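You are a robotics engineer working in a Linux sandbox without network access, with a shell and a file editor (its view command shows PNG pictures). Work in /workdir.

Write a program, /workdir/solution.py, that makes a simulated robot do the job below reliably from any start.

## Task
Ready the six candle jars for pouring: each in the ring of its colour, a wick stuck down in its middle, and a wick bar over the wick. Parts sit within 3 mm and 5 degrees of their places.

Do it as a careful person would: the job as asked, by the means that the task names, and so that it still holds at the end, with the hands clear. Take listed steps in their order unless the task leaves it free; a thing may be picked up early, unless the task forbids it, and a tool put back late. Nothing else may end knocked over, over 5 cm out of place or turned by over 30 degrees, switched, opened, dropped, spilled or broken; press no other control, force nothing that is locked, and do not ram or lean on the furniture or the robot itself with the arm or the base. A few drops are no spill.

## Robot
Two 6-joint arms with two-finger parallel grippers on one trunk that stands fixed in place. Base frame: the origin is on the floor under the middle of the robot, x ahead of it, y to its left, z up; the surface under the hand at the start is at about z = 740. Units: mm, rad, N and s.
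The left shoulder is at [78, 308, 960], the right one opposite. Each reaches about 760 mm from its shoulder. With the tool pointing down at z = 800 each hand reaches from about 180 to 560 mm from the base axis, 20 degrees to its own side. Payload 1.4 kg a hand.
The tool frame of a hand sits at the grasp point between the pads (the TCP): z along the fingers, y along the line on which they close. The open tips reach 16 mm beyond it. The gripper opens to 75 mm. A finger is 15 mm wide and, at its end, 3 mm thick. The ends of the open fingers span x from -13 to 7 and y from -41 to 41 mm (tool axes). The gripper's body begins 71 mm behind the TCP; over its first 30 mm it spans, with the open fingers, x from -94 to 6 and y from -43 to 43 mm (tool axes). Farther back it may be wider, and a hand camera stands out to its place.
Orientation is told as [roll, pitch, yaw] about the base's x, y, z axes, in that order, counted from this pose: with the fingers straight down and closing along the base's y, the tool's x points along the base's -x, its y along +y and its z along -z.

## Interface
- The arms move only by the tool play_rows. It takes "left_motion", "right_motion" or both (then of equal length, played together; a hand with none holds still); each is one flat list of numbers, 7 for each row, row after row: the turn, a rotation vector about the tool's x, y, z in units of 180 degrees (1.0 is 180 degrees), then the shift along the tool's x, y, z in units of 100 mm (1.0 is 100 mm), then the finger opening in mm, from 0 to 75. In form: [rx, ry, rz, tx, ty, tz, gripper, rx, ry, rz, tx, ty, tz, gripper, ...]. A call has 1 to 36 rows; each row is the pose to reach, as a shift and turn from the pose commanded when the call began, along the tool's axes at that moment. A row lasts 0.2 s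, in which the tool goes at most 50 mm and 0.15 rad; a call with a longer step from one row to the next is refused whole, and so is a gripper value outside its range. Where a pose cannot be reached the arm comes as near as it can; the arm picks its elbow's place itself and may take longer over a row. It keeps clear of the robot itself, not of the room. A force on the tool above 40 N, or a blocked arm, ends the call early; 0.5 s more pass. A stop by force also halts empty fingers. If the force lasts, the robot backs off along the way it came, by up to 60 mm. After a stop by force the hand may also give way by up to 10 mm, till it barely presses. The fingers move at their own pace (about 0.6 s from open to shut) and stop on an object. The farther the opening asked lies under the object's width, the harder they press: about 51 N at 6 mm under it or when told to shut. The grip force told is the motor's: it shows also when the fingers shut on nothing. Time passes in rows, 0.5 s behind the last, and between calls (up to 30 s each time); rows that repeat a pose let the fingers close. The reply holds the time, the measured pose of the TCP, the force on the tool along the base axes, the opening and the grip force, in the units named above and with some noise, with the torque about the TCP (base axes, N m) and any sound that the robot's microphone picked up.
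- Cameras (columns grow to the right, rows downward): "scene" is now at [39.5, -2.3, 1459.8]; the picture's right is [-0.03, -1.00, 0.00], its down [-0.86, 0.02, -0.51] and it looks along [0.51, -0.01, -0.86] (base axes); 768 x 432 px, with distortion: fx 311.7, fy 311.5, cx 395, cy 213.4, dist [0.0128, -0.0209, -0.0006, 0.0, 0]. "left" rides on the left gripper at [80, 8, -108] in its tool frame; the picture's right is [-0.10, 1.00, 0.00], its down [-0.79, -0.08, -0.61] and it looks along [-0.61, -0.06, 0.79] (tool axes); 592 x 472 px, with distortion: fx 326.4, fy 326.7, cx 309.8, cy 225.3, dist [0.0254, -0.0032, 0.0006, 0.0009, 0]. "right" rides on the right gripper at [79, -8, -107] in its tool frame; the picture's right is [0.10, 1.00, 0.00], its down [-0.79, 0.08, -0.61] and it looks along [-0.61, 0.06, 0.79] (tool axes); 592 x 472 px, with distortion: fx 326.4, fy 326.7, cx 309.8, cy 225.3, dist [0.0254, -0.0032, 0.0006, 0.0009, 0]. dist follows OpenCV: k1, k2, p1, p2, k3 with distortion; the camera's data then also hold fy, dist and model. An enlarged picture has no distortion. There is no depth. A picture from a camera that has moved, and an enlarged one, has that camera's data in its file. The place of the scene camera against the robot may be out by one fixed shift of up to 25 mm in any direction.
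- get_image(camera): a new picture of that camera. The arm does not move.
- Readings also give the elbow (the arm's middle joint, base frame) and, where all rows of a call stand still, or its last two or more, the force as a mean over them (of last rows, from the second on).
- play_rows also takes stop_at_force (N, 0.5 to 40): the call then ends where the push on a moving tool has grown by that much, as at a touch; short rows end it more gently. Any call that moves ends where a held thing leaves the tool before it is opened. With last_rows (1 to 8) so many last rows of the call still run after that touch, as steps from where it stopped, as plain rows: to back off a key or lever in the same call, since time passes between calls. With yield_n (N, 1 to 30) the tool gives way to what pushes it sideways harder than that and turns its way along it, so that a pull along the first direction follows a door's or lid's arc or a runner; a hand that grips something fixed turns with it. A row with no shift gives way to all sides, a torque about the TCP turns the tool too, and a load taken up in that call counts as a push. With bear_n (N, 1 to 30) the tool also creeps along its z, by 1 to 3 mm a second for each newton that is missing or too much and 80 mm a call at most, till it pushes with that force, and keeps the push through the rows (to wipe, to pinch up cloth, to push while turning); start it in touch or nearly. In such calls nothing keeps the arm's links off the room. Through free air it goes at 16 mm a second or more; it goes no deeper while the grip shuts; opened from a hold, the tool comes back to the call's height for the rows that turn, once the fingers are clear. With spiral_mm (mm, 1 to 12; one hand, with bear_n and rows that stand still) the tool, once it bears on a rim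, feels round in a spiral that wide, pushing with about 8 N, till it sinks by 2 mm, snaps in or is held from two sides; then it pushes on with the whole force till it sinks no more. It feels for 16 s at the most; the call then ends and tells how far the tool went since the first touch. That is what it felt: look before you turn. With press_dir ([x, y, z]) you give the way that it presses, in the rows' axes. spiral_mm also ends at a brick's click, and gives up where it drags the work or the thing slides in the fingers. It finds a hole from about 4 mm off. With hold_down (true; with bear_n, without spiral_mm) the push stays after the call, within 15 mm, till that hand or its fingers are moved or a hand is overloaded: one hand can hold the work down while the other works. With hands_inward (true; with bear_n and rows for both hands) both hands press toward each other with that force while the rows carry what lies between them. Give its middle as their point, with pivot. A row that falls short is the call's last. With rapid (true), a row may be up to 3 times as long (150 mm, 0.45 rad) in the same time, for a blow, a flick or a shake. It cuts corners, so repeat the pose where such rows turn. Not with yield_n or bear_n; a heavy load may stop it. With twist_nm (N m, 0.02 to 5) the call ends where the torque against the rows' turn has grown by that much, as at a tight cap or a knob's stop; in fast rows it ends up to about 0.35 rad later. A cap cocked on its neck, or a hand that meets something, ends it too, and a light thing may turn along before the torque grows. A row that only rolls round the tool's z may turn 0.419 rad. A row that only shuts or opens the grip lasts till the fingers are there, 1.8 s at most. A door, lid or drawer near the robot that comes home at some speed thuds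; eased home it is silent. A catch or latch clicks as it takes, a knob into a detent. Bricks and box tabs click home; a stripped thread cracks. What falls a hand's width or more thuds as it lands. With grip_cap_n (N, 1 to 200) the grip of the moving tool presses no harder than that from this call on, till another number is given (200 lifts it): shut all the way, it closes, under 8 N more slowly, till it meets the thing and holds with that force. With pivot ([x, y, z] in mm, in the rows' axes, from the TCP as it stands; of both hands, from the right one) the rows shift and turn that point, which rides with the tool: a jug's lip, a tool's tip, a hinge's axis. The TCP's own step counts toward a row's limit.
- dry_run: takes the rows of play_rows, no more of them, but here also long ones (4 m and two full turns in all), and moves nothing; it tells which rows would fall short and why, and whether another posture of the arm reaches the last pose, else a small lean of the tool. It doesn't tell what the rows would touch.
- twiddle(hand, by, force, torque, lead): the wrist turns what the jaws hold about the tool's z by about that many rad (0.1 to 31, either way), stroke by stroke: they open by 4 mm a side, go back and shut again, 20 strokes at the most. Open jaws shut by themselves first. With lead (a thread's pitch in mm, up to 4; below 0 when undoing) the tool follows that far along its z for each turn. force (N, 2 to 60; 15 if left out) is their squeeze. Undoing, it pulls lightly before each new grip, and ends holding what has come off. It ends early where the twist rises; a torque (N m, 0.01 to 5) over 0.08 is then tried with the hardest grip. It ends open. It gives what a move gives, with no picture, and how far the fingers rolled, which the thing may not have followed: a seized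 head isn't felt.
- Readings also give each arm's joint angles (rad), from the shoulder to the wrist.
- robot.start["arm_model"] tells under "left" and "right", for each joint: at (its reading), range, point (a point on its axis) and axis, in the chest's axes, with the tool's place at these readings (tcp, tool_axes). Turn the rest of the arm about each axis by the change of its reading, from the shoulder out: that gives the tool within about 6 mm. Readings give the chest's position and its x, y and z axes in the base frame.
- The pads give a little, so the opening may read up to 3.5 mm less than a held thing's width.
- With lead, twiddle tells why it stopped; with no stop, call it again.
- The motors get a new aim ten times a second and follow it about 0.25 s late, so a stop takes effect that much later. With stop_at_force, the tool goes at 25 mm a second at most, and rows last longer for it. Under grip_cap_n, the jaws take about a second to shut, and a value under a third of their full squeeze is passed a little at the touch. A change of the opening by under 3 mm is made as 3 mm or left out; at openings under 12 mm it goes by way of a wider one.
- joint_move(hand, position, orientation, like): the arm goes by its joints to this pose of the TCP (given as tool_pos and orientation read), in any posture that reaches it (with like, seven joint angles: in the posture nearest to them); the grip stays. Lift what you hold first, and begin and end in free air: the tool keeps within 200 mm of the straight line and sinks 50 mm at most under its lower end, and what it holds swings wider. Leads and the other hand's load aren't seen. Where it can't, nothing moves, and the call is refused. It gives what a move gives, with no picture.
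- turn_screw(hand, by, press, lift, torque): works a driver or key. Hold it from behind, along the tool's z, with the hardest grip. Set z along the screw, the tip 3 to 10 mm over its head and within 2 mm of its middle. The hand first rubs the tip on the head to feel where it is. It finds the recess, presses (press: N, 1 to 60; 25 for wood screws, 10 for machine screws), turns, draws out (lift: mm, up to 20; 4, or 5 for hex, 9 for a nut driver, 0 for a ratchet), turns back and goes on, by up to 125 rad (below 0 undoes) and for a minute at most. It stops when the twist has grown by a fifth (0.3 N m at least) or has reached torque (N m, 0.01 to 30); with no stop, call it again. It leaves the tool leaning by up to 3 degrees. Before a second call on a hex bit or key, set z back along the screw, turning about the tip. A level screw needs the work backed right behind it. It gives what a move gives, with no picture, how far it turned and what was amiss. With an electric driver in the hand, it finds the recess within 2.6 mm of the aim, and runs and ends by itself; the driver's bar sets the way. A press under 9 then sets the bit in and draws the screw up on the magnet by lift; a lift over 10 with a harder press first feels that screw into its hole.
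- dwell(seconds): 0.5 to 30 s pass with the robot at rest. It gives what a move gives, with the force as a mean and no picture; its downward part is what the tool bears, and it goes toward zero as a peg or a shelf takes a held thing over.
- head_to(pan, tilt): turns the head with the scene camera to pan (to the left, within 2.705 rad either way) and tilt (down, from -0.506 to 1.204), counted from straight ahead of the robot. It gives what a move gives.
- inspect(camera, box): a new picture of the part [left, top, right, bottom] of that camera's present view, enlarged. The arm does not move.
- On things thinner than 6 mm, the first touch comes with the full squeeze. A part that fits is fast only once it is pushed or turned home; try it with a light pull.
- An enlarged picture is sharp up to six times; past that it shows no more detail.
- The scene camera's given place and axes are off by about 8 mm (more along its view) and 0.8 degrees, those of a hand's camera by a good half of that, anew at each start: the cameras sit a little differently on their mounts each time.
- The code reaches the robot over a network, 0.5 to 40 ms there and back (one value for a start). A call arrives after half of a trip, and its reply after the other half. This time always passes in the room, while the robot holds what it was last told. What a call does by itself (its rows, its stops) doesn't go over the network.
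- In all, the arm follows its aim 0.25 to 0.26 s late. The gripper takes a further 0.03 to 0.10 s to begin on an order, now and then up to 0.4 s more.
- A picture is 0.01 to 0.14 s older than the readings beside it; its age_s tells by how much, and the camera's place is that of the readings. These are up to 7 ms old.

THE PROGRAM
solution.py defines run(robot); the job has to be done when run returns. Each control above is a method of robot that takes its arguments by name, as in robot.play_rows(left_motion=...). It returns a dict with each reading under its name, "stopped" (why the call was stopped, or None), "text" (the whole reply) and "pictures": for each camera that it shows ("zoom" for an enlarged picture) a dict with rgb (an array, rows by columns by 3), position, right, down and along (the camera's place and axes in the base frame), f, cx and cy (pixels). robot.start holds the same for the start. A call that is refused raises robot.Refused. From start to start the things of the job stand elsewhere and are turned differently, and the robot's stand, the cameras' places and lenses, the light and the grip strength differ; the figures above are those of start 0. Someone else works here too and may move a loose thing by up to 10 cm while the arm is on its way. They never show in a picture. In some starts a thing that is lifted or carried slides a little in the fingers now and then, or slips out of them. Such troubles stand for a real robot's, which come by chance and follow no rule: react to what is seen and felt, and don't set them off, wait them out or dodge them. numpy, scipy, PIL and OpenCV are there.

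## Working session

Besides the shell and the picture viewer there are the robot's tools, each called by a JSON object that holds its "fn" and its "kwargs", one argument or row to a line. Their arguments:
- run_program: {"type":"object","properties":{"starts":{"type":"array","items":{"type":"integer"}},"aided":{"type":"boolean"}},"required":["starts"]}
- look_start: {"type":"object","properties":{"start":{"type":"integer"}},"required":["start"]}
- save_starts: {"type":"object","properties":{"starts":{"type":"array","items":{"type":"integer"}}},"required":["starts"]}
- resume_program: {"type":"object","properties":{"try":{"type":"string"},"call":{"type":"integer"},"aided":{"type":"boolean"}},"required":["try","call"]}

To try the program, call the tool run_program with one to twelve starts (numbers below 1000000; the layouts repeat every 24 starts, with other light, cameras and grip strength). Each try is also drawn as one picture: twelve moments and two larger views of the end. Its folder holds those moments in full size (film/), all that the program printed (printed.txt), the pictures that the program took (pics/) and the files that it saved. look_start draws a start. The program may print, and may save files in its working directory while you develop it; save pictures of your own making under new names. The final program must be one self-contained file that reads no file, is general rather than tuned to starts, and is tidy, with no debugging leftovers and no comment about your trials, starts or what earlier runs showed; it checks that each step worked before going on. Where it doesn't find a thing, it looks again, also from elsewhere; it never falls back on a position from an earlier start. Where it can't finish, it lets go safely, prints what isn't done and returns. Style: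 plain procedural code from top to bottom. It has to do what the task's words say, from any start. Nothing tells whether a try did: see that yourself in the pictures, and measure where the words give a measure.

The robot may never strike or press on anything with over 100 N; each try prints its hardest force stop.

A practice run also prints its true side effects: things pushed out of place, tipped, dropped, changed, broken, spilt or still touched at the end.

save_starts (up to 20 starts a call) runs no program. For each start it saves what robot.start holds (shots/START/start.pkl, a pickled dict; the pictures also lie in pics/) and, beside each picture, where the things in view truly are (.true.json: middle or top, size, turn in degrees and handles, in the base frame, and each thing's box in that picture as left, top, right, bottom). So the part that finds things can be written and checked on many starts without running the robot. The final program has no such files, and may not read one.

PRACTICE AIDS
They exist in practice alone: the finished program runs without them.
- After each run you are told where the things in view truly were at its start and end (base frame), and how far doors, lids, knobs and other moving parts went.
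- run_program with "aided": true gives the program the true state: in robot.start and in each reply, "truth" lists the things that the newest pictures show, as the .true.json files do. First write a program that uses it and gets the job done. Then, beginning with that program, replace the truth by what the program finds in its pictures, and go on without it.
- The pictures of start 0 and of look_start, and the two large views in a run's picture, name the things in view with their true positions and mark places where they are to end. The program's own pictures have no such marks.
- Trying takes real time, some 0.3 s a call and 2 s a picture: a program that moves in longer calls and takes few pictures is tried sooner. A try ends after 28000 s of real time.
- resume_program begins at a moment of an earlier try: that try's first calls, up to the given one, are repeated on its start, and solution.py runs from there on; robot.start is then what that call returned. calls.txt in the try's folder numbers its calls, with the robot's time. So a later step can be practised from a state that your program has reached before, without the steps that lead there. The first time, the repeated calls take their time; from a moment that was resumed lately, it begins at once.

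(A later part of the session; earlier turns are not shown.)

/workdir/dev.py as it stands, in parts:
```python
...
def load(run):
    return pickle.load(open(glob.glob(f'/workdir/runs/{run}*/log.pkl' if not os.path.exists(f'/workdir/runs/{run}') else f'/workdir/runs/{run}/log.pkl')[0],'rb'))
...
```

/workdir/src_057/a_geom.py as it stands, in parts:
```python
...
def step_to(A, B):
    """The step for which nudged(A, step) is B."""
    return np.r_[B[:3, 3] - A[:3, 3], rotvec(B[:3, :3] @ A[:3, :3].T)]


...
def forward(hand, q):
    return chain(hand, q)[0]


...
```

```bash
cd /workdir && cat > t122.py <<'EOF'
from dev import *
np.set_printoptions(precision=3,suppress=True,linewidth=220,sign=' ',floatmode='fixed')
rows=pickle.load(open('rows121.pkl','rb'))
for r in rows:
    if r[0] in('053_start52','053_start54','054_start52') and r[2]>85: print('%s %d pos %.0f ang %.3f %s %s bend %d tilt %d %s'%r)
N=[r for r in rows if not r[4] and r[2]>100]
print(sorted((round(r[2],1),round(r[3],3)) for r in N)[-40:])
EOF
python3 t122.py; grep -h "PRESSED\|SETBACK\|CENTRED" runs/053_start52/notes.txt runs/053_start54/notes.txt | cut -c1-250; python3 summ.py 056_start92 470 500 | cut -c1-250
```

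```text
053_start52 426 pos 95 ang 0.264 None [-0.000  0.082  0.054  0.128 -0.001  0.001] bend 44 tilt 41 [ 2.600 -0.500 11.000]
053_start52 508 pos 95 ang 0.258 None [ 0.001  0.084  0.059  0.115  0.001 -0.001] bend 44 tilt 38 [-4.700 -1.700 10.700]
053_start52 530 pos 95 ang 0.259 None [ 0.001  0.086  0.059  0.114  0.000 -0.001] bend 43 tilt 37 [-5.300 -2.500 11.600]
053_start52 546 pos 94 ang 0.258 None [ 0.001  0.085  0.054  0.119 -0.000 -0.005] bend 44 tilt 37 [-5.200 -2.200 10.000]
053_start52 620 pos 92 ang 0.262 None [ 0.000  0.097  0.052  0.112  0.002 -0.000] bend 43 tilt 30 [  1.200   0.000  15.000]
053_start52 953 pos 95 ang 0.266 None [ 0.001  0.083  0.049  0.134 -0.002 -0.002] bend 44 tilt 40 [ 4.100 -2.100 12.000]
053_start52 973 pos 94 ang 0.258 None [ 0.001  0.079  0.056  0.123 -0.002 -0.000] bend 42 tilt 41 [-0.500 -0.500 11.400]
053_start52 989 pos 95 ang 0.260 None [ 0.002  0.079  0.056  0.125 -0.003  0.002] bend 42 tilt 41 [ 3.500 -1.900 10.800]
053_start52 1087 pos 95 ang 0.264 None [-0.001  0.091  0.049  0.124  0.005 -0.001] bend 43 tilt 37 [-4.100 -1.100 11.600]
053_start52 1173 pos 94 ang 0.264 None [ 0.000  0.097  0.058  0.109  0.002 -0.002] bend 45 tilt 30 [-3.400 -1.500 13.700]
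053_start52 1189 pos 92 ang 0.262 None [ 0.000  0.097  0.052  0.112  0.003 -0.001] bend 44 tilt 30 [-2.400 -0.900 13.800]
053_start54 470 pos 97 ang 0.267 None [ 0.000  0.085  0.046  0.135  0.001  0.003] bend 51 tilt 44 [ 0.000 -0.100 11.600]
053_start54 539 pos 94 ang 0.265 None [-0.000  0.086  0.048  0.132 -0.000  0.001] bend 47 tilt 39 [-1.700 -1.600 11.800]
053_start54 613 pos 93 ang 0.267 None [-0.002  0.092  0.055  0.121  0.002  0.002] bend 50 tilt 34 [  1.500   0.000  13.300]
053_start54 957 pos 98 ang 0.268 None [-0.000  0.085  0.049  0.134  0.004  0.003] bend 52 tilt 43 [-2.100  0.800 10.900]
053_start54 1022 pos 95 ang 0.258 None [-0.001  0.079  0.053  0.125  0.001  0.001] bend 51 tilt 44 [-4.000  3.000 10.600]
053_start54 1048 pos 96 ang 0.263 None [ 0.000  0.086  0.044  0.132  0.002  0.003] bend 50 tilt 44 [-0.900 -0.200 10.900]
053_start54 1134 pos 94 ang 0.264 None [ 0.001  0.081  0.052  0.132  0.001  0.000] bend 50 tilt 40 [  0.500   0.300  11.500]
053_start54 1213 pos 92 ang 0.262 None [-0.000  0.084  0.045  0.133  0.000  0.001] bend 48 tilt 39 [-1.000  0.400 11.100]
053_start54 1295 pos 91 ang 0.260 None [ 0.000  0.088  0.053  0.118  0.002 -0.001] bend 49 tilt 33 [-2.800 -0.600 12.200]
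053_start54 1310 pos 89 ang 0.256 None [ 0.002  0.085  0.053  0.118  0.002 -0.001] bend 49 tilt 33 [-0.300 -0.200 12.000]
053_start54 1340 pos 91 ang 0.261 None [ 0.000  0.091  0.055  0.115  0.002 -0.001] bend 46 tilt 32 [  0.900   0.800  13.200]
053_start54 1360 pos 91 ang 0.259 None [ 0.001  0.091  0.051  0.117  0.004 -0.001] bend 48 tilt 33 [-1.800 -1.100 12.700]
053_start54 1403 pos 91 ang 0.261 None [ 0.000  0.088  0.055  0.117 -0.014 -0.001] bend 49 tilt 33 [ 0.300 -0.600 12.600]
053_start54 1422 pos 91 ang 0.265 None [ 0.001  0.089  0.053  0.123 -0.014 -0.001] bend 49 tilt 33 [  4.100   1.900  12.600]
054_start52 299 pos 92 ang 0.260 None [ 0.001  0.076  0.054  0.130 -0.002 -0.001] bend 45 tilt 41 [ 2.600 -2.400 11.200]
054_start52 383 pos 93 ang 0.259 None [ 0.001  0.083  0.048  0.127  0.002 -0.000] bend 42 tilt 40 [ 4.300 -2.300 11.700]
054_start52 413 pos 93 ang 0.259 None [ 0.000  0.084  0.048  0.127  0.001  0.001] bend 41 tilt 39 [-1.400  0.600 10.700]
054_start52 502 pos 93 ang 0.258 None [ 0.001  0.076  0.056  0.126  0.000 -0.000] bend 44 tilt 41 [-2.700  1.500 10.200]
054_start52 518 pos 94 ang 0.262 None [-0.000  0.076  0.059  0.128  0.002  0.000] bend 43 tilt 41 [ 3.200 -1.600 11.900]
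054_start52 596 pos 95 ang 0.264 None [ 0.001  0.078  0.056  0.130 -0.001 -0.000] bend 45 tilt 41 [ 1.100 -0.500 12.100]
054_start52 613 pos 93 ang 0.261 None [ 0.000  0.078  0.055  0.129 -0.000 -0.001] bend 44 tilt 40 [-1.000 -0.500  9.900]
054_start52 722 pos 93 ang 0.257 None [ 0.000  0.079  0.055  0.124  0.002  0.001] bend 43 tilt 40 [-3.100  2.300  8.900]
054_start52 738 pos 92 ang 0.258 None [-0.001  0.077  0.054  0.127  0.004  0.001] bend 43 tilt 41 [-2.600  1.700 10.200]
054_start52 824 pos 94 ang 0.260 None [-0.001  0.076  0.059  0.125  0.002  0.003] bend 44 tilt 41 [ 0.000 -1.400 10.500]
054_start52 842 pos 93 ang 0.258 None [ 0.001  0.076  0.058  0.124 -0.000  0.004] bend 43 tilt 41 [ 1.200 -0.500 11.000]
054_start52 921 pos 94 ang 0.264 None [-0.000  0.078  0.053  0.134 -0.002  0.001] bend 44 tilt 41 [ 3.000 -2.700 10.600]
054_start52 939 pos 95 ang 0.268 None [-0.001  0.085  0.046  0.137 -0.003 -0.000] bend 43 tilt 40 [ 3.300 -2.300 11.900]
054_start52 1025 pos 95 ang 0.264 None [-0.001  0.084  0.050  0.130  0.002  0.002] bend 45 tilt 41 [ 2.700 -0.500 11.100]
054_start52 1043 pos 94 ang 0.264 None [-0.001  0.081  0.052  0.131  0.002  0.001] bend 44 tilt 41 [  0.700   0.400  10.800]
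[(np.float64(101.8), np.float64(0.298)), (np.float64(102.2), np.float64(0.294)), (np.float64(102.2), np.float64(0.298)), (np.float64(102.3), np.float64(0.294)), (np.float64(102.3), np.float64(0.296)), (np.float64(102.4), np.float64(0.298)), (np.float64(102.6), np.float64(0.299)), (np.float64(102.7), np.float64(0.3)), (np.float64(102.8), np.float64(0.301)), (np.float64(103.0), np.float64(0.291)), (np.float64(103.1), np.float64(0.297)), (np.float64(103.1), np.float64(0.298)), (np.float64(103.1), np.float64(0.301)), (np.float64(103.2), np.float64(0.297)), (np.float64(103.4), np.float64(0.297)), (np.float64(103.5), np.float64(0.298)), (np.float64(103.5), np.float64(0.299)), (np.float64(103.5), np.float64(0.3)), (np.float64(103.8), np.float64(0.298)), (np.float64(104.0), np.float64(0.295)), (np.float64(104.3), np.float64(0.307)), (np.float64(104.5), np.float64(0.296)), (np.float64(104.6), np.float64(0.301)), (np.float64(105.0), np.float64(0.298)), (np.float64(105.0), np.float64(0.301)), (np.float64(105.4), np.float64(0.298)), (np.float64(105.4), np.float64(0.298)), (np.float64(105.5), np.float64(0.299)), (np.float64(105.5), np.float64(0.301)), (np.float64(105.5), np.float64(0.302)), (np.float64(105.5), np.float64(0.304)), (np.float64(105.9), np.float64(0.297)), (np.float64(106.5), np.float64(0.306)), (np.float64(107.0), np.float64(0.298)), (np.float64(107.2), np.float64(0.303)), (np.float64(107.3), np.float64(0.3)), (np.float64(108.5), np.float64(0.294)), (np.float64(108.9), np.float64(0.302)), (np.float64(108.9), np.float64(0.305)), (np.float64(109.3), np.float64(0.301))]
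 432.4 PRESSED  0 {'force': np.float64(9.602906644439887), 'f0': np.float64(0.6), 'felt': np.float64(9.7), 'f1': np.float64(8.4), 'drift': array([-0.37,  0.  ,  0.  ]), 'back': array([-0.35,  0.35,  0.31]), 'roll': np.float64(0.014970074076744761), '
 514.3 PRESSED  1 {'force': np.float64(10.340975641879837), 'f0': np.float64(-0.1), 'felt': np.float64(10.6), 'f1': np.float64(7.1), 'drift': array([ 1.17, -0.02,  0.  ]), 'back': array([ 1.  , -0.28,  0.27]), 'roll': np.float64(-0.11154374162713708)
 536.3 PRESSED  1 {'force': np.float64(10.386972072600711), 'f0': np.float64(1.2), 'felt': np.float64(11.0), 'f1': np.float64(7.4), 'drift': array([-0.47, -0.62,  0.  ]), 'back': array([-0.28, -0.31,  0.1 ]), 'roll': np.float64(0.1221912661205184), '
 551.9 PRESSED  1 {'force': np.float64(10.449170818526076), 'f0': np.float64(-0.8), 'felt': np.float64(11.1), 'f1': np.float64(5.3), 'drift': array([-0.71, -0.28,  0.  ]), 'back': array([-0.18, -0.02,  0.31]), 'roll': np.float64(-0.028956302743461445
 626.2 PRESSED  2 {'force': np.float64(12.429263969864536), 'f0': np.float64(-0.6), 'felt': np.float64(13.8), 'f1': np.float64(7.6), 'drift': array([ 0.21, -0.15,  0.  ]), 'back': array([ 0.04,  0.  , -0.11]), 'roll': np.float64(-0.09951237093138583)
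 697.8 PRESSED  3 {'force': 13.0, 'f0': np.float64(0.2), 'felt': np.float64(13.6), 'f1': np.float64(7.8), 'drift': array([-0.17, -0.23,  0.  ]), 'back': array([ 0.27, -0.02, -0.08]), 'roll': np.float64(0.1405971960638276), 'h': np.float64(0.057164863
 764.7 PRESSED  4 {'force': 13.0, 'f0': np.float64(-0.2), 'felt': np.float64(15.1), 'f1': np.float64(7.3), 'drift': array([ 0.28, -0.16,  0.  ]), 'back': array([-0.01,  0.14,  0.4 ]), 'roll': np.float64(0.03353954380130263), 'h': np.float64(3.1894631
 833.1 PRESSED  5 {'force': 13.0, 'f0': np.float64(-0.3), 'felt': np.float64(14.8), 'f1': np.float64(8.6), 'drift': array([0.11, 0.12, 0.  ]), 'back': array([0.19, 0.23, 0.23]), 'roll': np.float64(-0.050803642319537386), 'h': np.float64(0.90766823139
 959.2 PRESSED  0 {'force': np.float64(9.719477709510972), 'f0': np.float64(-0.5), 'felt': np.float64(11.5), 'f1': np.float64(6.6), 'drift': array([ 1.01, -0.23,  0.  ]), 'back': array([ 0.58,  0.  , -0.01]), 'roll': np.float64(0.036714488971454115),
 979.5 PRESSED  0 {'force': np.float64(9.575384534125888), 'f0': np.float64(-0.3), 'felt': np.float64(9.9), 'f1': np.float64(8.1), 'drift': array([1.55, 0.35, 0.  ]), 'back': array([ 1.51,  0.13, -0.17]), 'roll': np.float64(-0.0249084654559629), 'h':
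 994.7 PRESSED  0 {'force': np.float64(9.5320550235725), 'f0': np.float64(-0.3), 'felt': np.float64(11.5), 'f1': np.float64(8.9), 'drift': array([ 0.53, -0.24,  0.  ]), 'back': array([ 0.66, -0.07, -0.26]), 'roll': np.float64(-0.18776937599540958), '
1093.2 PRESSED  1 {'force': np.float64(10.483383939235154), 'f0': np.float64(-0.3), 'felt': np.float64(11.0), 'f1': np.float64(7.8), 'drift': array([0.72, 0.27, 0.  ]), 'back': array([1.11, 0.27, 0.04]), 'roll': np.float64(0.04855027210729898), 'h': 
1178.7 PRESSED  2 {'force': np.float64(12.382045010206284), 'f0': np.float64(0.1), 'felt': np.float64(14.3), 'f1': np.float64(8.0), 'drift': array([0.81, 0.45, 0.  ]), 'back': array([ 0.42,  0.26, -0.69]), 'roll': np.float64(0.163568676032258), 'h': 
1194.8 PRESSED  2 {'force': np.float64(12.360431079949423), 'f0': np.float64(0.6), 'felt': np.float64(12.3), 'f1': np.float64(7.5), 'drift': array([ 0.69, -0.15,  0.  ]), 'back': array([ 0.5 ,  0.02, -0.29]), 'roll': np.float64(-0.04029919811709118),
1299.6 PRESSED  3 {'force': 13.0, 'f0': np.float64(0.5), 'felt': np.float64(13.3), 'f1': np.float64(9.0), 'drift': array([ 0.47, -0.05,  0.  ]), 'back': array([ 0.44, -0.  , -0.08]), 'roll': np.float64(0.05178247400561955), 'h': np.float64(-2.4836425
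1379.9 PRESSED  4 {'force': 13.0, 'f0': np.float64(-0.8), 'felt': np.float64(15.1), 'f1': np.float64(9.3), 'drift': array([0.36, 0.41, 0.  ]), 'back': array([ 0.29,  0.17, -0.29]), 'roll': np.float64(-0.1305818776855294), 'h': np.float64(-0.302978463
1495.2 PRESSED  5 {'force': 13.0, 'f0': np.float64(-0.4), 'felt': np.float64(15.1), 'f1': np.float64(8.5), 'drift': array([ 0.  , -0.11,  0.  ]), 'back': array([-0.2 ,  0.35, -0.67]), 'roll': np.float64(-0.09468123811186846), 'h': np.float64(0.783433
1496.5 SETBACK  the wick is not seen at its place
 476.3 PRESSED  0 {'force': np.float64(9.307312232918749), 'f0': np.float64(0.7), 'felt': np.float64(10.4), 'f1': np.float64(10.7), 'drift': array([ 0.34, -0.12,  0.  ]), 'back': array([ 0.59, -0.33, -0.37]), 'roll': np.float64(-0.1463706901097226), 
 545.3 PRESSED  1 {'force': np.float64(9.891052263922056), 'f0': np.float64(-0.2), 'felt': np.float64(9.9), 'f1': np.float64(9.1), 'drift': array([-0.37,  0.06,  0.  ]), 'back': array([-0.01,  0.33,  0.02]), 'roll': np.float64(-0.0031264851070300125)
 619.1 PRESSED  2 {'force': np.float64(11.211240243705907), 'f0': np.float64(0.2), 'felt': np.float64(13.8), 'f1': np.float64(9.7), 'drift': array([0.1 , 0.33, 0.  ]), 'back': array([ 0.12, -0.06, -0.42]), 'roll': np.float64(0.012114589856441805), 'h
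 688.0 PRESSED  3 {'force': 13.0, 'f0': np.float64(0.3), 'felt': np.float64(13.4), 'f1': np.float64(8.1), 'drift': array([-0.65, -0.75,  0.  ]), 'back': array([-0.93, -0.41,  0.11]), 'roll': np.float64(-0.12841946912041596), 'h': np.float64(-0.995502
 707.2 PRESSED  3 {'force': 13.0, 'f0': np.float64(0.6), 'felt': np.float64(13.3), 'f1': np.float64(6.4), 'drift': array([-1.87, -0.53,  0.  ]), 'back': array([-1.58, -0.51,  0.39]), 'roll': np.float64(0.026462608757407302), 'h': np.float64(1.2615823
 725.0 PRESSED  3 {'force': 13.0, 'f0': np.float64(-1.2), 'felt': np.float64(14.4), 'f1': np.float64(9.2), 'drift': array([ 0.47, -0.3 ,  0.  ]), 'back': array([ 0.55, -0.43,  0.19]), 'roll': np.float64(0.04912923304511657), 'h': np.float64(2.8228177
 795.2 PRESSED  4 {'force': 13.0, 'f0': np.float64(-0.2), 'felt': np.float64(13.6), 'f1': np.float64(8.7), 'drift': array([-0.04,  0.29,  0.  ]), 'back': array([ 0.26,  0.16, -0.15]), 'roll': np.float64(-0.16531397774135057), 'h': np.float64(0.465576
 865.8 PRESSED  5 {'force': 13.0, 'f0': np.float64(0.4), 'felt': np.float64(14.7), 'f1': np.float64(8.6), 'drift': array([-0.36,  0.2 ,  0.  ]), 'back': array([-0.54,  0.32, -0.06]), 'roll': np.float64(0.10168667940850455), 'h': np.float64(1.15039331
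 962.9 PRESSED  0 {'force': np.float64(9.392339250872396), 'f0': np.float64(0.3), 'felt': np.float64(11.5), 'f1': np.float64(8.3), 'drift': array([ 0.2 , -0.41,  0.  ]), 'back': array([0.18, 0.02, 0.17]), 'roll': np.float64(0.08237369027166114), 'h':
1028.3 PRESSED  0 {'force': np.float64(9.276924143222967), 'f0': np.float64(0.2), 'felt': np.float64(10.7), 'f1': np.float64(7.9), 'drift': array([1.02, 0.33, 0.  ]), 'back': array([ 1.46,  0.29, -0.44]), 'roll': np.float64(0.06805973792521705), 'h':
1054.3 PRESSED  0 {'force': np.float64(9.310203274266078), 'f0': np.float64(-0.1), 'felt': np.float64(11.2), 'f1': np.float64(8.6), 'drift': array([ 0.06, -0.17,  0.  ]), 'back': array([ 0.31, -0.06, -0.29]), 'roll': np.float64(0.0035833229837944048)
1139.9 PRESSED  1 {'force': np.float64(9.790034451071918), 'f0': np.float64(-0.2), 'felt': np.float64(10.8), 'f1': np.float64(8.2), 'drift': array([0.45, 0.06, 0.  ]), 'back': array([ 0.46, -0.08, -0.21]), 'roll': np.float64(0.09023976456015774), 'h'
1219.2 PRESSED  1 {'force': np.float64(9.912021807618135), 'f0': np.float64(0.5), 'felt': np.float64(11.4), 'f1': np.float64(8.1), 'drift': array([0.18, 0.02, 0.  ]), 'back': array([-0.23, -0.08, -0.19]), 'roll': np.float64(-0.15710369927887693), 'h'
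1300.4 PRESSED  2 {'force': np.float64(11.277909120913556), 'f0': np.float64(0.2), 'felt': np.float64(12.9), 'f1': np.float64(6.7), 'drift': array([ 0.65, -0.48,  0.  ]), 'back': array([ 0.19, -0.41, -0.75]), 'roll': np.float64(-0.13242075712747434),
1316.0 PRESSED  2 {'force': np.float64(11.391835246897305), 'f0': np.float64(0.3), 'felt': np.float64(11.1), 'f1': np.float64(5.9), 'drift': array([ 0.63, -0.39,  0.  ]), 'back': array([ 0.34, -0.35, -0.6 ]), 'roll': np.float64(-0.0418347065342249), 
1346.5 PRESSED  2 {'force': np.float64(11.600426534025708), 'f0': np.float64(0.1), 'felt': np.float64(13.8), 'f1': np.float64(7.7), 'drift': array([ 0.6 , -0.62,  0.  ]), 'back': array([ 0.58, -0.58, -0.46]), 'roll': np.float64(0.07779218520037921), 
1366.2 PRESSED  2 {'force': np.float64(11.29132048565041), 'f0': np.float64(-0.8), 'felt': np.float64(12.0), 'f1': np.float64(8.2), 'drift': array([-0.46, -0.48,  0.  ]), 'back': array([-0.12, -0.15, -0.98]), 'roll': np.float64(0.009039982589205716),
1408.7 PRESSED  2 {'force': np.float64(11.518796062372578), 'f0': np.float64(-0.1), 'felt': np.float64(12.3), 'f1': np.float64(7.8), 'drift': array([0.44, 0.46, 0.  ]), 'back': array([ 0.34,  0.15, -0.54]), 'roll': np.float64(0.0254200771079001), 'h'
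1427.9 PRESSED  2 {'force': np.float64(11.450238027024607), 'f0': np.float64(0.6), 'felt': np.float64(14.1), 'f1': np.float64(8.7), 'drift': array([ 0.43, -0.16,  0.  ]), 'back': array([ 0.1 ,  0.05, -0.63]), 'roll': np.float64(-0.023023338949338744)
1512.2 PRESSED  3 {'force': 13.0, 'f0': np.float64(0.6), 'felt': np.float64(15.0), 'f1': np.float64(8.8), 'drift': array([ 0.56, -0.42,  0.  ]), 'back': array([ 0.33, -0.32, -0.08]), 'roll': np.float64(0.02550238306565391), 'h': np.float64(-0.5185960
1528.2 PRESSED  3 {'force': 13.0, 'f0': np.float64(0.7), 'felt': np.float64(14.7), 'f1': np.float64(9.1), 'drift': array([ 0.11, -0.01,  0.  ]), 'back': array([-0.19, -0.03, -0.26]), 'roll': np.float64(-0.10516530922494578), 'h': np.float64(3.7359178
1599.9 PRESSED  4 {'force': 13.0, 'f0': np.float64(-0.4), 'felt': np.float64(12.9), 'f1': np.float64(6.6), 'drift': array([ 0.22, -0.04,  0.  ]), 'back': array([-0.27,  0.19, -0.42]), 'roll': np.float64(-0.026152364727142365), 'h': np.float64(-0.1864
1678.0 CENTRED  5 [-1.39  1.02  0.  ] [ 0.53  0.2  -0.91]
1694.9 PRESSED  5 {'force': 13.0, 'f0': np.float64(0.2), 'felt': np.float64(14.6), 'f1': np.float64(9.5), 'drift': array([0.3 , 0.07, 0.  ]), 'back': array([-0.15, -0.2 , -0.24]), 'roll': np.float64(-0.05097637610045234), 'h': np.float64(4.1297777904
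1756.4 PRESSED  5 {'force': 13.0, 'f0': np.float64(-0.1), 'felt': np.float64(14.6), 'f1': np.float64(7.5), 'drift': array([-0.2 , -0.34,  0.  ]), 'back': array([-0.49, -0.4 , -0.49]), 'roll': np.float64(0.016497613442179856), 'h': np.float64(-0.08510
== 056_start92
 488 056 doubt wick 0 #102-102  0.59
```

```bash
cd /workdir && cat > t123.py <<'EOF'
from dev import *
R=[]
for run in sorted(glob.glob('runs/056_*')+glob.glob('runs/053_start5[24]')):
    L=load(run[5:]); prev={}
    for e in L:
        if e[0]!='play': continue
        hand,t,cmd,q=e[1:5]; q0=prev.get(hand,q); prev[hand]=q
        d=np.linalg.norm(step_to(forward(hand,q),forward(hand,cmd)).reshape(2,3),axis=1)
        d0=np.linalg.norm(step_to(forward(hand,q0),forward(hand,cmd)).reshape(2,3),axis=1)
        if d[1]>0.2:
            R.append((*d0,*d,bool(e[7])))
R=np.array(R); ok=R[:,4]==0
print(R[~ok]); print(np.percentile(R[ok,0]-R[ok,2],[0,1,5,50,95,100]),np.percentile(R[ok,1]-R[ok,3],[0,1,5,50,95,100]))
print(np.sort(R[ok,0])[-25:].round(1), np.sort(R[ok,1])[-10:].round(3)); print(np.percentile(R[ok,0],[10,25,50,75,90]))
EOF
python3 t123.py; ls runs/057_start103/pics | tail -5; ls runs/057_start103/film; cat runs/057_start103/printed.txt | cut -c1-100; awk '{d=$2-p; p=$2; if ($4=="joint_move") print $0, d}' runs/057_start103/calls.txt | tail -32 | tr '\n' ';'
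```

```text
[[114.3    0.32 116.75   0.33   1.  ]]
[2.27 2.77 3.3  5.34 7.26 8.27] [0.   0.01 0.01 0.02 0.02 0.03]
[109.3 109.6 109.9 109.9 110.  110.  110.3 110.3 110.5 111.2 111.2 111.2 111.3 111.3 111.5 111.6 111.6 112.2 112.5 112.6 112.7 112.7 113.2 113.5 114.5] [0.32 0.32 0.32 0.32 0.32 0.32 0.32 0.32 0.32 0.32]
[ 83.02  92.08  99.54 106.71 110.31]
990_zoom.png
994_right.json
994_right.png
999_right.json
999_right.png
00_0s.png
01_43s.png
02_95s.png
03_147s.png
04_235s.png
05_380s.png
06_580s.png
07_759s.png
08_937s.png
09_1098s.png
10_1354s.png
11_1600s.png
Setback: the jar is not seen in its ring.
Setback: the jar is not seen in its ring.
Setback: the bar is not seen at its place.
Setback: stopped in row 23 (right hand): the force on the tool passed its limit at 40 N (the reading
Setback: stopped in row 7 (right hand): the force on the tool passed its limit at 40 N (the readings
185 235.5 s joint_move 0.7;212 272.4 s joint_move 0.7;238 310.8 s joint_move 0.7;266 352.1 s joint_move 0.7;325 422.8 s joint_move 0.7;373 483.4 s joint_move 0.7;418 544.2 s joint_move 0.7;444 580.1 s joint_move 0.7;469 612.5 s joint_move 0.7;524 678.0 s joint_move 0.7;576 737.7 s joint_move 0.7;626 803.2 s joint_move 0.7;634 819.2 s joint_move 0.8;670 863.6 s joint_move 0.7;695 918.9 s joint_move 0.7;737 967.5 s joint_move 0.7;769 1012.2 s joint_move 0.7;791 1043.2 s joint_move 0.7;825 1088.1 s joint_move 0.7;865 1145.2 s joint_move 0.7;897 1193.8 s joint_move 0.7;920 1232.2 s joint_move 0.7;928 1247.7 s joint_move 0.7;953 1282.3 s joint_move 0.7;983 1325.8 s joint_move 0.7;1019 1367.8 s joint_move 0.7;1027 1388.5 s joint_move 0.7;1030 1392.1 s joint_move 0.7;1033 1402.6 s joint_move 0.8;1107 1491.8 s joint_move 0.7;1125 1527.8 s joint_move 0.7;1180 1595.2 s joint_move 0.8;
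```

View /workdir/runs/057_start103/film.png

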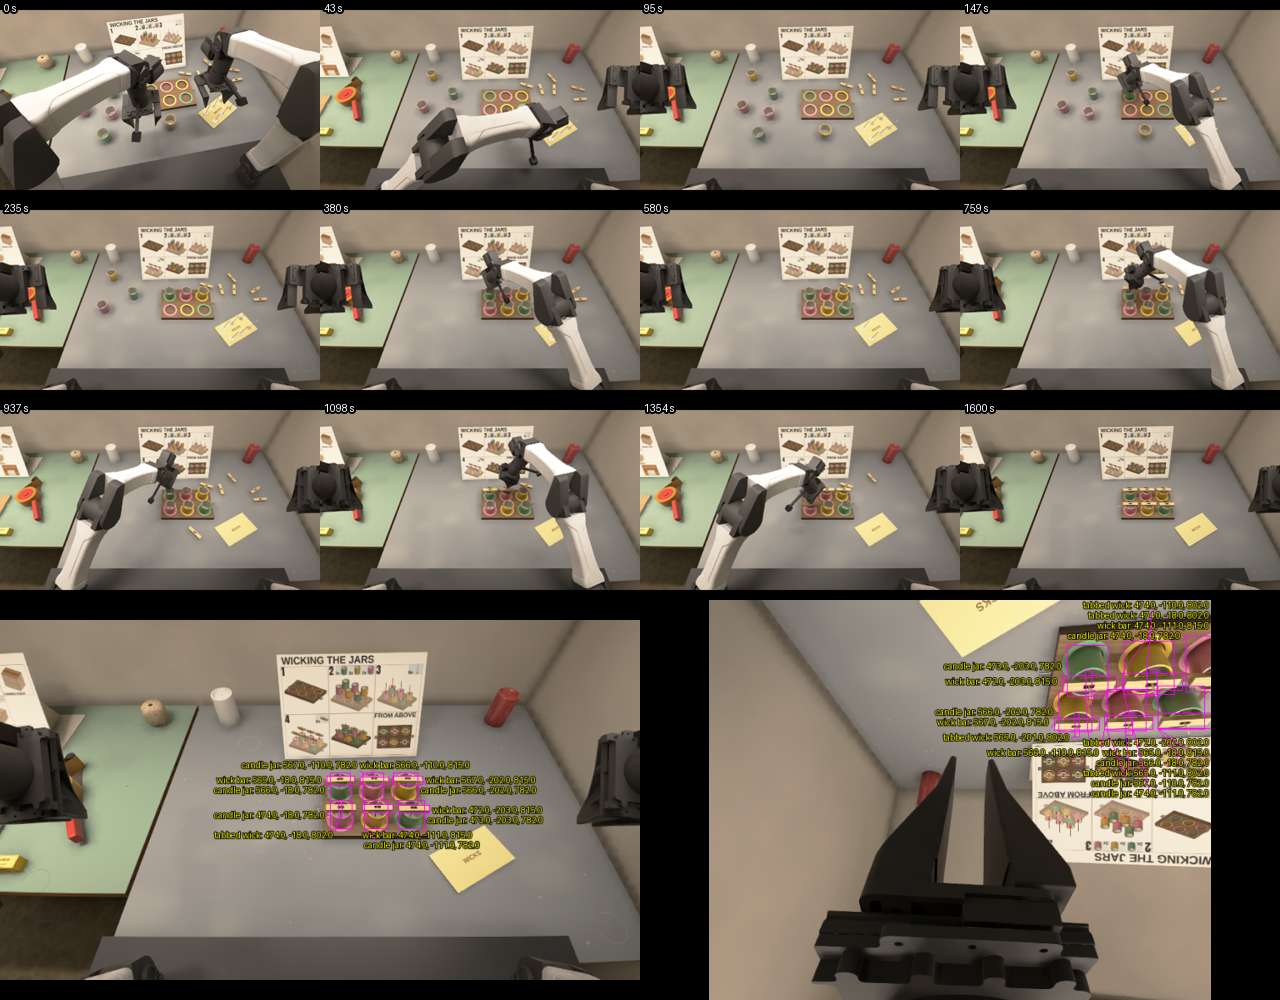

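```bash
cd /workdir && cat src/d_arm.py
```

```text
# ---------------------------------------------------------------- the arms
# An arm's calibration holds, in this order: shift and turn of its base, five joint offsets,
# four joints' sag for each N m, shift and turn of its camera.

USUAL_CALIBRATION = np.r_[np.zeros(4), -0.8 * DEG, np.zeros(6), 0.4e-3, 1.0e-3, 6e-3, 23e-3, np.zeros(6)]
CALIBRATION_SCATTER = np.r_[25, 25, 8, 0.5 * DEG, 0.7 * DEG, [1.2 * DEG] * 3, [3 * DEG] * 3,
                            0.4e-3, 0.7e-3, 4e-3, 10e-3, 4, 4, 8, [0.35 * DEG] * 3]
YAW_PLAY = 0.15 * DEG
FRICTION = np.array([4, 14, 9, 6, 7, 6]) * 1e-3  # how far a sliding joint trails its command
JITTER = np.array([3, 4, 5, 3.5, 2.3, 2.5]) * 1e-3  # how far from its mark a joint comes to rest
USUAL_BIAS = np.array([0, 1, -4, 1, 0, 0]) * 1e-3  # command less reading at which a joint bears no friction
STIFFNESS = np.array([80, 80, 80, 10, 10, 10.0])  # N m / rad
MOST_LEAD = 0.29  # a tool that is commanded to pitch farther ahead of where it is counts as blocked
OPEN = 75.0
TCP, CAMERA = np.zeros(3), np.array([80.0, 0, -107])


class Trouble(Exception):
    """A step did not work out; the scene has to be looked at anew."""


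def report(trouble):
    print("Setback: %s." % trouble)
    note("SETBACK", None, str(trouble))  # DEV


def make_arm(robot, hand):
    arm = SimpleNamespace(robot=robot, hand=hand, calibration=USUAL_CALIBRATION.copy(), sightings=[], slack=0.0,
                          aside=0.0, q=None, command=None, grip=OPEN, bias=None, hold=None, load=0.0)
    take_readings(arm, robot.start)
    return arm


def take_readings(arm, reply):
    """The joint angles are told coarsely; the finely told place of the tool sharpens them."""
    a, side = reply[arm.hand + "_joint angles"], SIDE[arm.hand]
    q = np.array([-side * a[0], a[1], a[3] - np.pi / 2, a[4] - np.pi / 2, side * (a[5] - np.pi / 2), side * a[6]])
    T, origins, axes = chain(arm.hand, q)
    q += np.linalg.pinv(np.cross(axes, T[:3, 3] - origins).T) @ (reply[arm.hand + "_tool_pos"] - T[:3, 3])
    if arm.q is not None:
        arm.slack = np.clip(arm.slack + q[0] - arm.q[0], -YAW_PLAY, YAW_PLAY)
    arm.q, arm.width, arm.force = q, reply[arm.hand + "_width"], np.array(reply[arm.hand + "_wrist_force"])


def joint_errors(hand, q, calibration, slack):
    return np.r_[-slack, calibration[6:11]] + np.r_[0, calibration[11:15], 0] * gravity_torque(hand, q)


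def base_error(hand, calibration):
    return nudged(pose(shoulder(hand)), calibration[:6]) @ pose(-shoulder(hand))


def true_pose(hand, q, calibration, slack):
    return base_error(hand, calibration) @ forward(hand, q + joint_errors(hand, q, calibration, slack))


def tool_pose(arm, q=None):
    """Where the tool truly is at these readings, or now."""
    return true_pose(arm.hand, arm.q if q is None else q, arm.calibration, arm.slack)


def joints_for(arm, T):
    """The readings at which the tool truly is at T."""
    q = inverse(arm.hand, inv(base_error(arm.hand, arm.calibration)) @ T)
    return q - joint_errors(arm.hand, q, arm.calibration, arm.slack) if q[2] > STRAIGHT else np.r_[q[:2], -np.pi, q[3:]]


def nearest_joints(arm, T):
    """The readings for T or, if that lies too far out, for the first pose in reach on the way to the shoulder."""
    q = joints_for(arm, T)
    while q[2] < Q_MIN[2] + 0.08:
        T = shifted(T, 2 * unit(shoulder(arm.hand) - T[:3, 3]))
        q = joints_for(arm, T)
    return q


def lead_for(arm, q, point, force):
    """How far the soft joints must be commanded ahead for a point of the tool to push upward with a force."""
    T, origins, axes = chain(arm.hand, q)
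    return force * np.cross(axes, apply(T, point) - origins)[:, 2] / 1000 / STIFFNESS


def synchronise(arm):
    """Rows count from the last command; this makes that command known by going to where the arm is."""
    arm.command, arm.bias = np.clip(arm.q, Q_MIN + [0, 0, 0.1, 0, 0, 0], Q_MAX), USUAL_BIAS.copy()
    T = forward(arm.hand, arm.command)
    angles = Rotation.from_matrix(T[:3, :3] @ DOWN).as_euler("xyz")
    try:
        take_readings(arm, arm.robot.joint_move(hand=arm.hand, position=T[:3, 3].tolist(), orientation=angles.tolist()))
    except arm.robot.Refused as refusal:
        print("The %s arm stays as it is: %s" % (arm.hand, refusal))


def play(arm, commands, rapid=False):
    """Plays joint commands, one for each row."""
    commands = np.clip(commands, Q_MIN - 0.02, Q_MAX + 0.02)
    for first in range(0, len(commands), 36):
        start, part, rows = inv(forward(arm.hand, arm.command)), commands[first:first + 36], []
        for q in part:
            T = start @ forward(arm.hand, q)
            rows += [*(rotvec(T[:3, :3]) / np.pi), *(T[:3, 3] / 100), arm.grip]
        try:
            reply = arm.robot.play_rows(rapid=rapid, **{arm.hand + "_motion": [float(v) for v in rows]})
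        except arm.robot.Refused as refusal:
            raise Trouble("a move was refused: %s" % refusal)
        arm.command = part[-1]
        take_readings(arm, reply)
        LOG.append(("play", arm.hand, reply["time_s"], arm.command.copy(), arm.q.copy(), arm.force, arm.width, reply["stopped"], {k:v for k,v in reply.items() if k in ("text","truth")}))  # DEV
        if reply["stopped"] or "out of reach" in reply["text"]:
            synchronise(arm)
            if reply["stopped"] or np.abs(commands[-1] - arm.q).max() > 0.08:
                raise Trouble(reply["stopped"] or "the %s arm fell short" % arm.hand)


def eased(hand, path, pace):
    """Rows along a joint path that start and end softly; pace is the share of the top speed.

    A nearly straight elbow is moved slowly, or else the arm is not where it is read to be for a while.
    """
    path = np.array(path)
    fine = np.vstack([np.linspace(a, b, 6, endpoint=False) for a, b in zip(path, path[1:])] + [path[-1:]])
    poses = [forward(hand, q) for q in fine]
    steps = np.array([step_to(a, b) for a, b in zip(poses, poses[1:])])
    cost = np.maximum(np.linalg.norm(steps[:, :3], axis=1) / 46, np.linalg.norm(steps[:, 3:], axis=1) / 0.138)
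    cost = np.maximum(cost, pace * np.abs(np.diff(12 / np.maximum(elbow_bend(fine), 0.15))))
    along = np.r_[0, np.cumsum(cost + 1e-9)]
    count = int(np.ceil(along[-1] / pace + min(2, 3 * along[-1])))
    speed = np.minimum(1, np.minimum(np.arange(count) + 1, count - np.arange(count)) / 3)
    marks = np.cumsum(speed) / speed.sum() * along[-1]
    return list(np.array([np.interp(marks, along, fine[:, j]) for j in range(6)]).T)


def follow(arm, legs, pace=1.0, free=True):
    """Moves along joint paths. Moving joints are led by their friction, the others are left at ease."""
    rows, command, last, way = [], arm.command, arm.q, np.zeros(6)
    for leg in legs:
        path = [command]
        for q in leg:
            moves = np.abs(q - last) > 1.5e-3
            way, last = np.where(moves, np.sign(q - last), way), np.where(moves, q, last)
            command = q + arm.bias + way * FRICTION + lead_for(arm, q, TCP, arm.load)
            path.append(command)
        rows += eased(arm.hand, path, pace)
    play(arm, rows)
    if free:
        arm.bias += np.abs(way) * np.clip(0.35 * (last - arm.q), -4e-3, 4e-3)


def straight(arm, A, B):
    """Joint path along the straight line between two tool poses."""
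    step = step_to(A, B)
    count = int(max(np.linalg.norm(step[:3]) / 15, np.linalg.norm(step[3:]) / 0.15)) + 1
    return [nearest_joints(arm, nudged(A, step * (k + 1) / count)) for k in range(count)]


def set_grip(arm, width):
    arm.grip = float(width)
    play(arm, [arm.command] * 2)


def point_rates(arm, point):
    """How a point that rides with the tool moves for each joint's turn, one column a joint."""
    T, origins, axes = chain(arm.hand, arm.q + joint_errors(arm.hand, arm.q, arm.calibration, arm.slack))
    return base_error(arm.hand, arm.calibration)[:3, :3] @ np.cross(axes, apply(T, point) - origins).T


def aim(arm, point, goal, tolerance, level=np.inf, tries=8):
    """Sets the wrist so that a point will meet its goal when the arm sinks by its shoulder alone.

    The line on which the fingers close is made level to within the given angle. The joints stick and
    slip, so as few as need be are moved, and each try ends a little off by chance; the first good one is kept.
    """
    joints, arc, bias = (3, 4) if level == np.inf else (3, 4, 5), point_rates(arm, point)[:, 1], arm.bias.copy()
    gauge = np.c_[np.eye(2), -arc[:2] / arc[2]] / tolerance
    for attempt in range(tries + 1):
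        tool, moves = tool_pose(arm), point_rates(arm, point)
        error = np.r_[gauge @ (goal - apply(tool, point)), -tool[2, 1] / level]
        if np.abs(error).max() < 1 + 0.06 * attempt or attempt == tries:
            arm.bias = bias
            return
        rates = np.vstack([gauge @ moves, (point_rates(arm, point + [0, 1, 0]) - moves)[2] / level])
        options = []
        for used in (list(some) for count in (1, 2, 3) for some in combinations(joints, count)):
            effect = rates[:, used]
            change = np.linalg.solve(effect.T @ effect + 200 * np.eye(len(used)), effect.T @ error)
            miss = np.sum((effect @ change - error) ** 2) + np.sum((effect * JITTER[used]) ** 2) / 2
            options.append((miss + 200 * change @ change, used, change))
        _, used, change = min(options, key=lambda option: option[0])
        q = arm.q.copy()
        q[used] += np.sign(change) * np.clip(np.abs(change), 3e-3, 0.08)
        follow(arm, [[q]], 0.4)


def sink(arm, point, z, free=False):
    """Lowers a point to a height by the shoulder alone, the steadiest way that the arm can move."""
    q = arm.q.copy()
    q[1] += (z - apply(tool_pose(arm), point)[2]) / point_rates(arm, point)[2, 1]
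    if q[1] > arm.q[1] + 2e-3:
        follow(arm, [[q]], 0.2, free)


def glide(arm, point, goal, free=False):
    """A short straight move of a point, by shoulder and wrist."""
    q, joints = arm.q.copy(), [1, 3, 4]
    q[joints] += np.linalg.solve(point_rates(arm, point)[:, joints], goal - apply(tool_pose(arm), point))
    follow(arm, [[q]], 0.2, free)


def bear_down(arm, point, force):
    """Pushes straight down through a point that rests on something, and gives the force that the joints allow."""
    lead = lead_for(arm, arm.q, point, -force)
    share = min(1.0, MOST_LEAD / abs(lead[1:4].sum()))
    pushing = arm.q + arm.bias + share * lead + np.tanh(share * lead / FRICTION) * FRICTION * [0, 1, 1, 1, 0, 0]
    play(arm, list(np.linspace(arm.command, pushing, 7)[1:]) + [pushing] * 3)
    return share * force


def relax(arm, rows):
    """Takes the commands back to where the joints are, so that none of them pushes."""
    play(arm, np.linspace(arm.command, arm.q + arm.bias, rows + 1)[1:], rapid=True)


def parked(arm):
    """The posture in which an arm is clear of the table and out of the scene camera's view."""
    return np.array([0.25 * SIDE[arm.hand], -0.38, 0.0, -0.15, 0, 0])


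def camera_pose(arm, sighting, calibration):
    mount = sighting.mount @ nudged(pose(), calibration[15:])
    return true_pose(arm.hand, sighting.q, calibration, sighting.slack) @ mount


def look(arm):
    """A view from the hand's camera, taken once the arm has settled, with the hand itself masked."""
    take_readings(arm, arm.robot.dwell(seconds=0.5 if elbow_bend(arm.q) > 30 * DEG else 3.0))
    reply = arm.robot.get_image(camera=arm.hand)
    picture = reply["pictures"][arm.hand]
    view = make_view(picture)
    view.sighting = SimpleNamespace(q=arm.q, slack=arm.slack, mount=inv(forward(arm.hand, arm.q)) @ view.given)
    view.camera, view.tool = camera_pose(arm, view.sighting, arm.calibration), tool_pose(arm)
    view.masked = cover(view, [apply(view.tool, piece) for piece in hand_pieces(arm.hand, arm.width)[:3]])
    log_view(view, ("look", arm.hand, pack(picture), vars(view.sighting).copy(), view.camera, view.tool, arm.width, reply.get('truth')))  # DEV
    return view


def calibrate(arm, board):
    """Fits the arm's calibration to all its sightings of the board, and gives each one's misfit."""
    def residuals(x):
        calibration = USUAL_CALIBRATION + x * CALIBRATION_SCATTER
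        seen = [s.weight @ step_to(board, camera_pose(arm, s, calibration) @ s.board) for s in arm.sightings]
        return np.concatenate(seen + [x])

    result = least_squares(residuals, (arm.calibration - USUAL_CALIBRATION) / CALIBRATION_SCATTER, max_nfev=6)
    arm.calibration = USUAL_CALIBRATION + result.x * CALIBRATION_SCATTER
    return np.sqrt(np.mean(result.fun[:6 * len(arm.sightings)].reshape(-1, 6) ** 2, axis=1))


def swivel(view, T, shift, turn):
    """The leeway of a thing in a view whose camera may be shifted and turned."""
    spread = leeway(shift, turn)
    spread[:3, 3:] = np.cross(spread[3:, 3:].T, T[:3, 3] - view.camera[:3, 3]).T
    return spread


def board_viewpoints(arm, board, count, seed):
    """Joint angles, as unlike each other as can be, from which the hand's camera sees the board."""
    rng, found = np.random.default_rng(seed), []
    for _ in range(1500):
        target = apply(board, rng.uniform(-1, 1, 3) * [25, 60, 0])
        yaw = heading(target - shoulder(arm.hand)) + rng.uniform(-85, 85) * DEG
        R = tool_axes(yaw, rng.uniform(0, 50) * DEG, rng.uniform(-12, 12) * DEG)
        T = pose(target - R @ (CAMERA + rng.uniform(220, 340) * unit(np.array([-0.3, 0, 1]))), R)
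        q = joints_for(arm, T)
        if within_limits(q, 0.12) and elbow_bend(q) > 42 * DEG and 900 < T[2, 3] and T[0, 3] < 600:
            found.append(q)
    found = np.array(found)
    scaled = (found - found.mean(0)) / found.std(0)
    chosen = [np.argmin((scaled ** 2).sum(1))]
    while len(chosen) < count:
        chosen.append(np.argmax(np.linalg.norm(scaled[:, None] - scaled[chosen], axis=2).min(1)))
    return sorted(found[chosen], key=lambda q: q[5])


def sight_board(arm, board):
    """Adds what the hand's camera sees of the board to the arm's calibration."""
    view = look(arm)
    seen = fit(view, "board", board, swivel(view, board, 8.0, (3 if len(arm.sightings) < 2 else 1.5) * DEG))
    if seen.count > 130 and seen.support > 0.75:
        scatter = np.linalg.inv(seen.information) + np.diag([0.3] * 3 + [0.05 * DEG] * 3) ** 2
        view.sighting.board = inv(view.camera) @ seen.pose
        view.sighting.weight = np.linalg.inv(np.linalg.cholesky(scatter))
        arm.sightings.append(view.sighting)
        calibrate(arm, board)


def calibrate_arm(arm, board):
    """Views the board from many sides, till enough of the sightings agree with each other."""
    for seed in (1, 2, 3):
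        for q in board_viewpoints(arm, board, 10, seed):
            follow(arm, [[q]])
            sight_board(arm, board)
        follow(arm, [[parked(arm)]])
        while arm.sightings and calibrate(arm, board).max() > 2.0:
            del arm.sightings[calibrate(arm, board).argmax()]
        note("calibrated", None, arm.hand, calibrate(arm, board))  # DEV
        if len(arm.sightings) >= 7:
            return
    raise Trouble("the %s hand's camera does not make out the board" % arm.hand)
```

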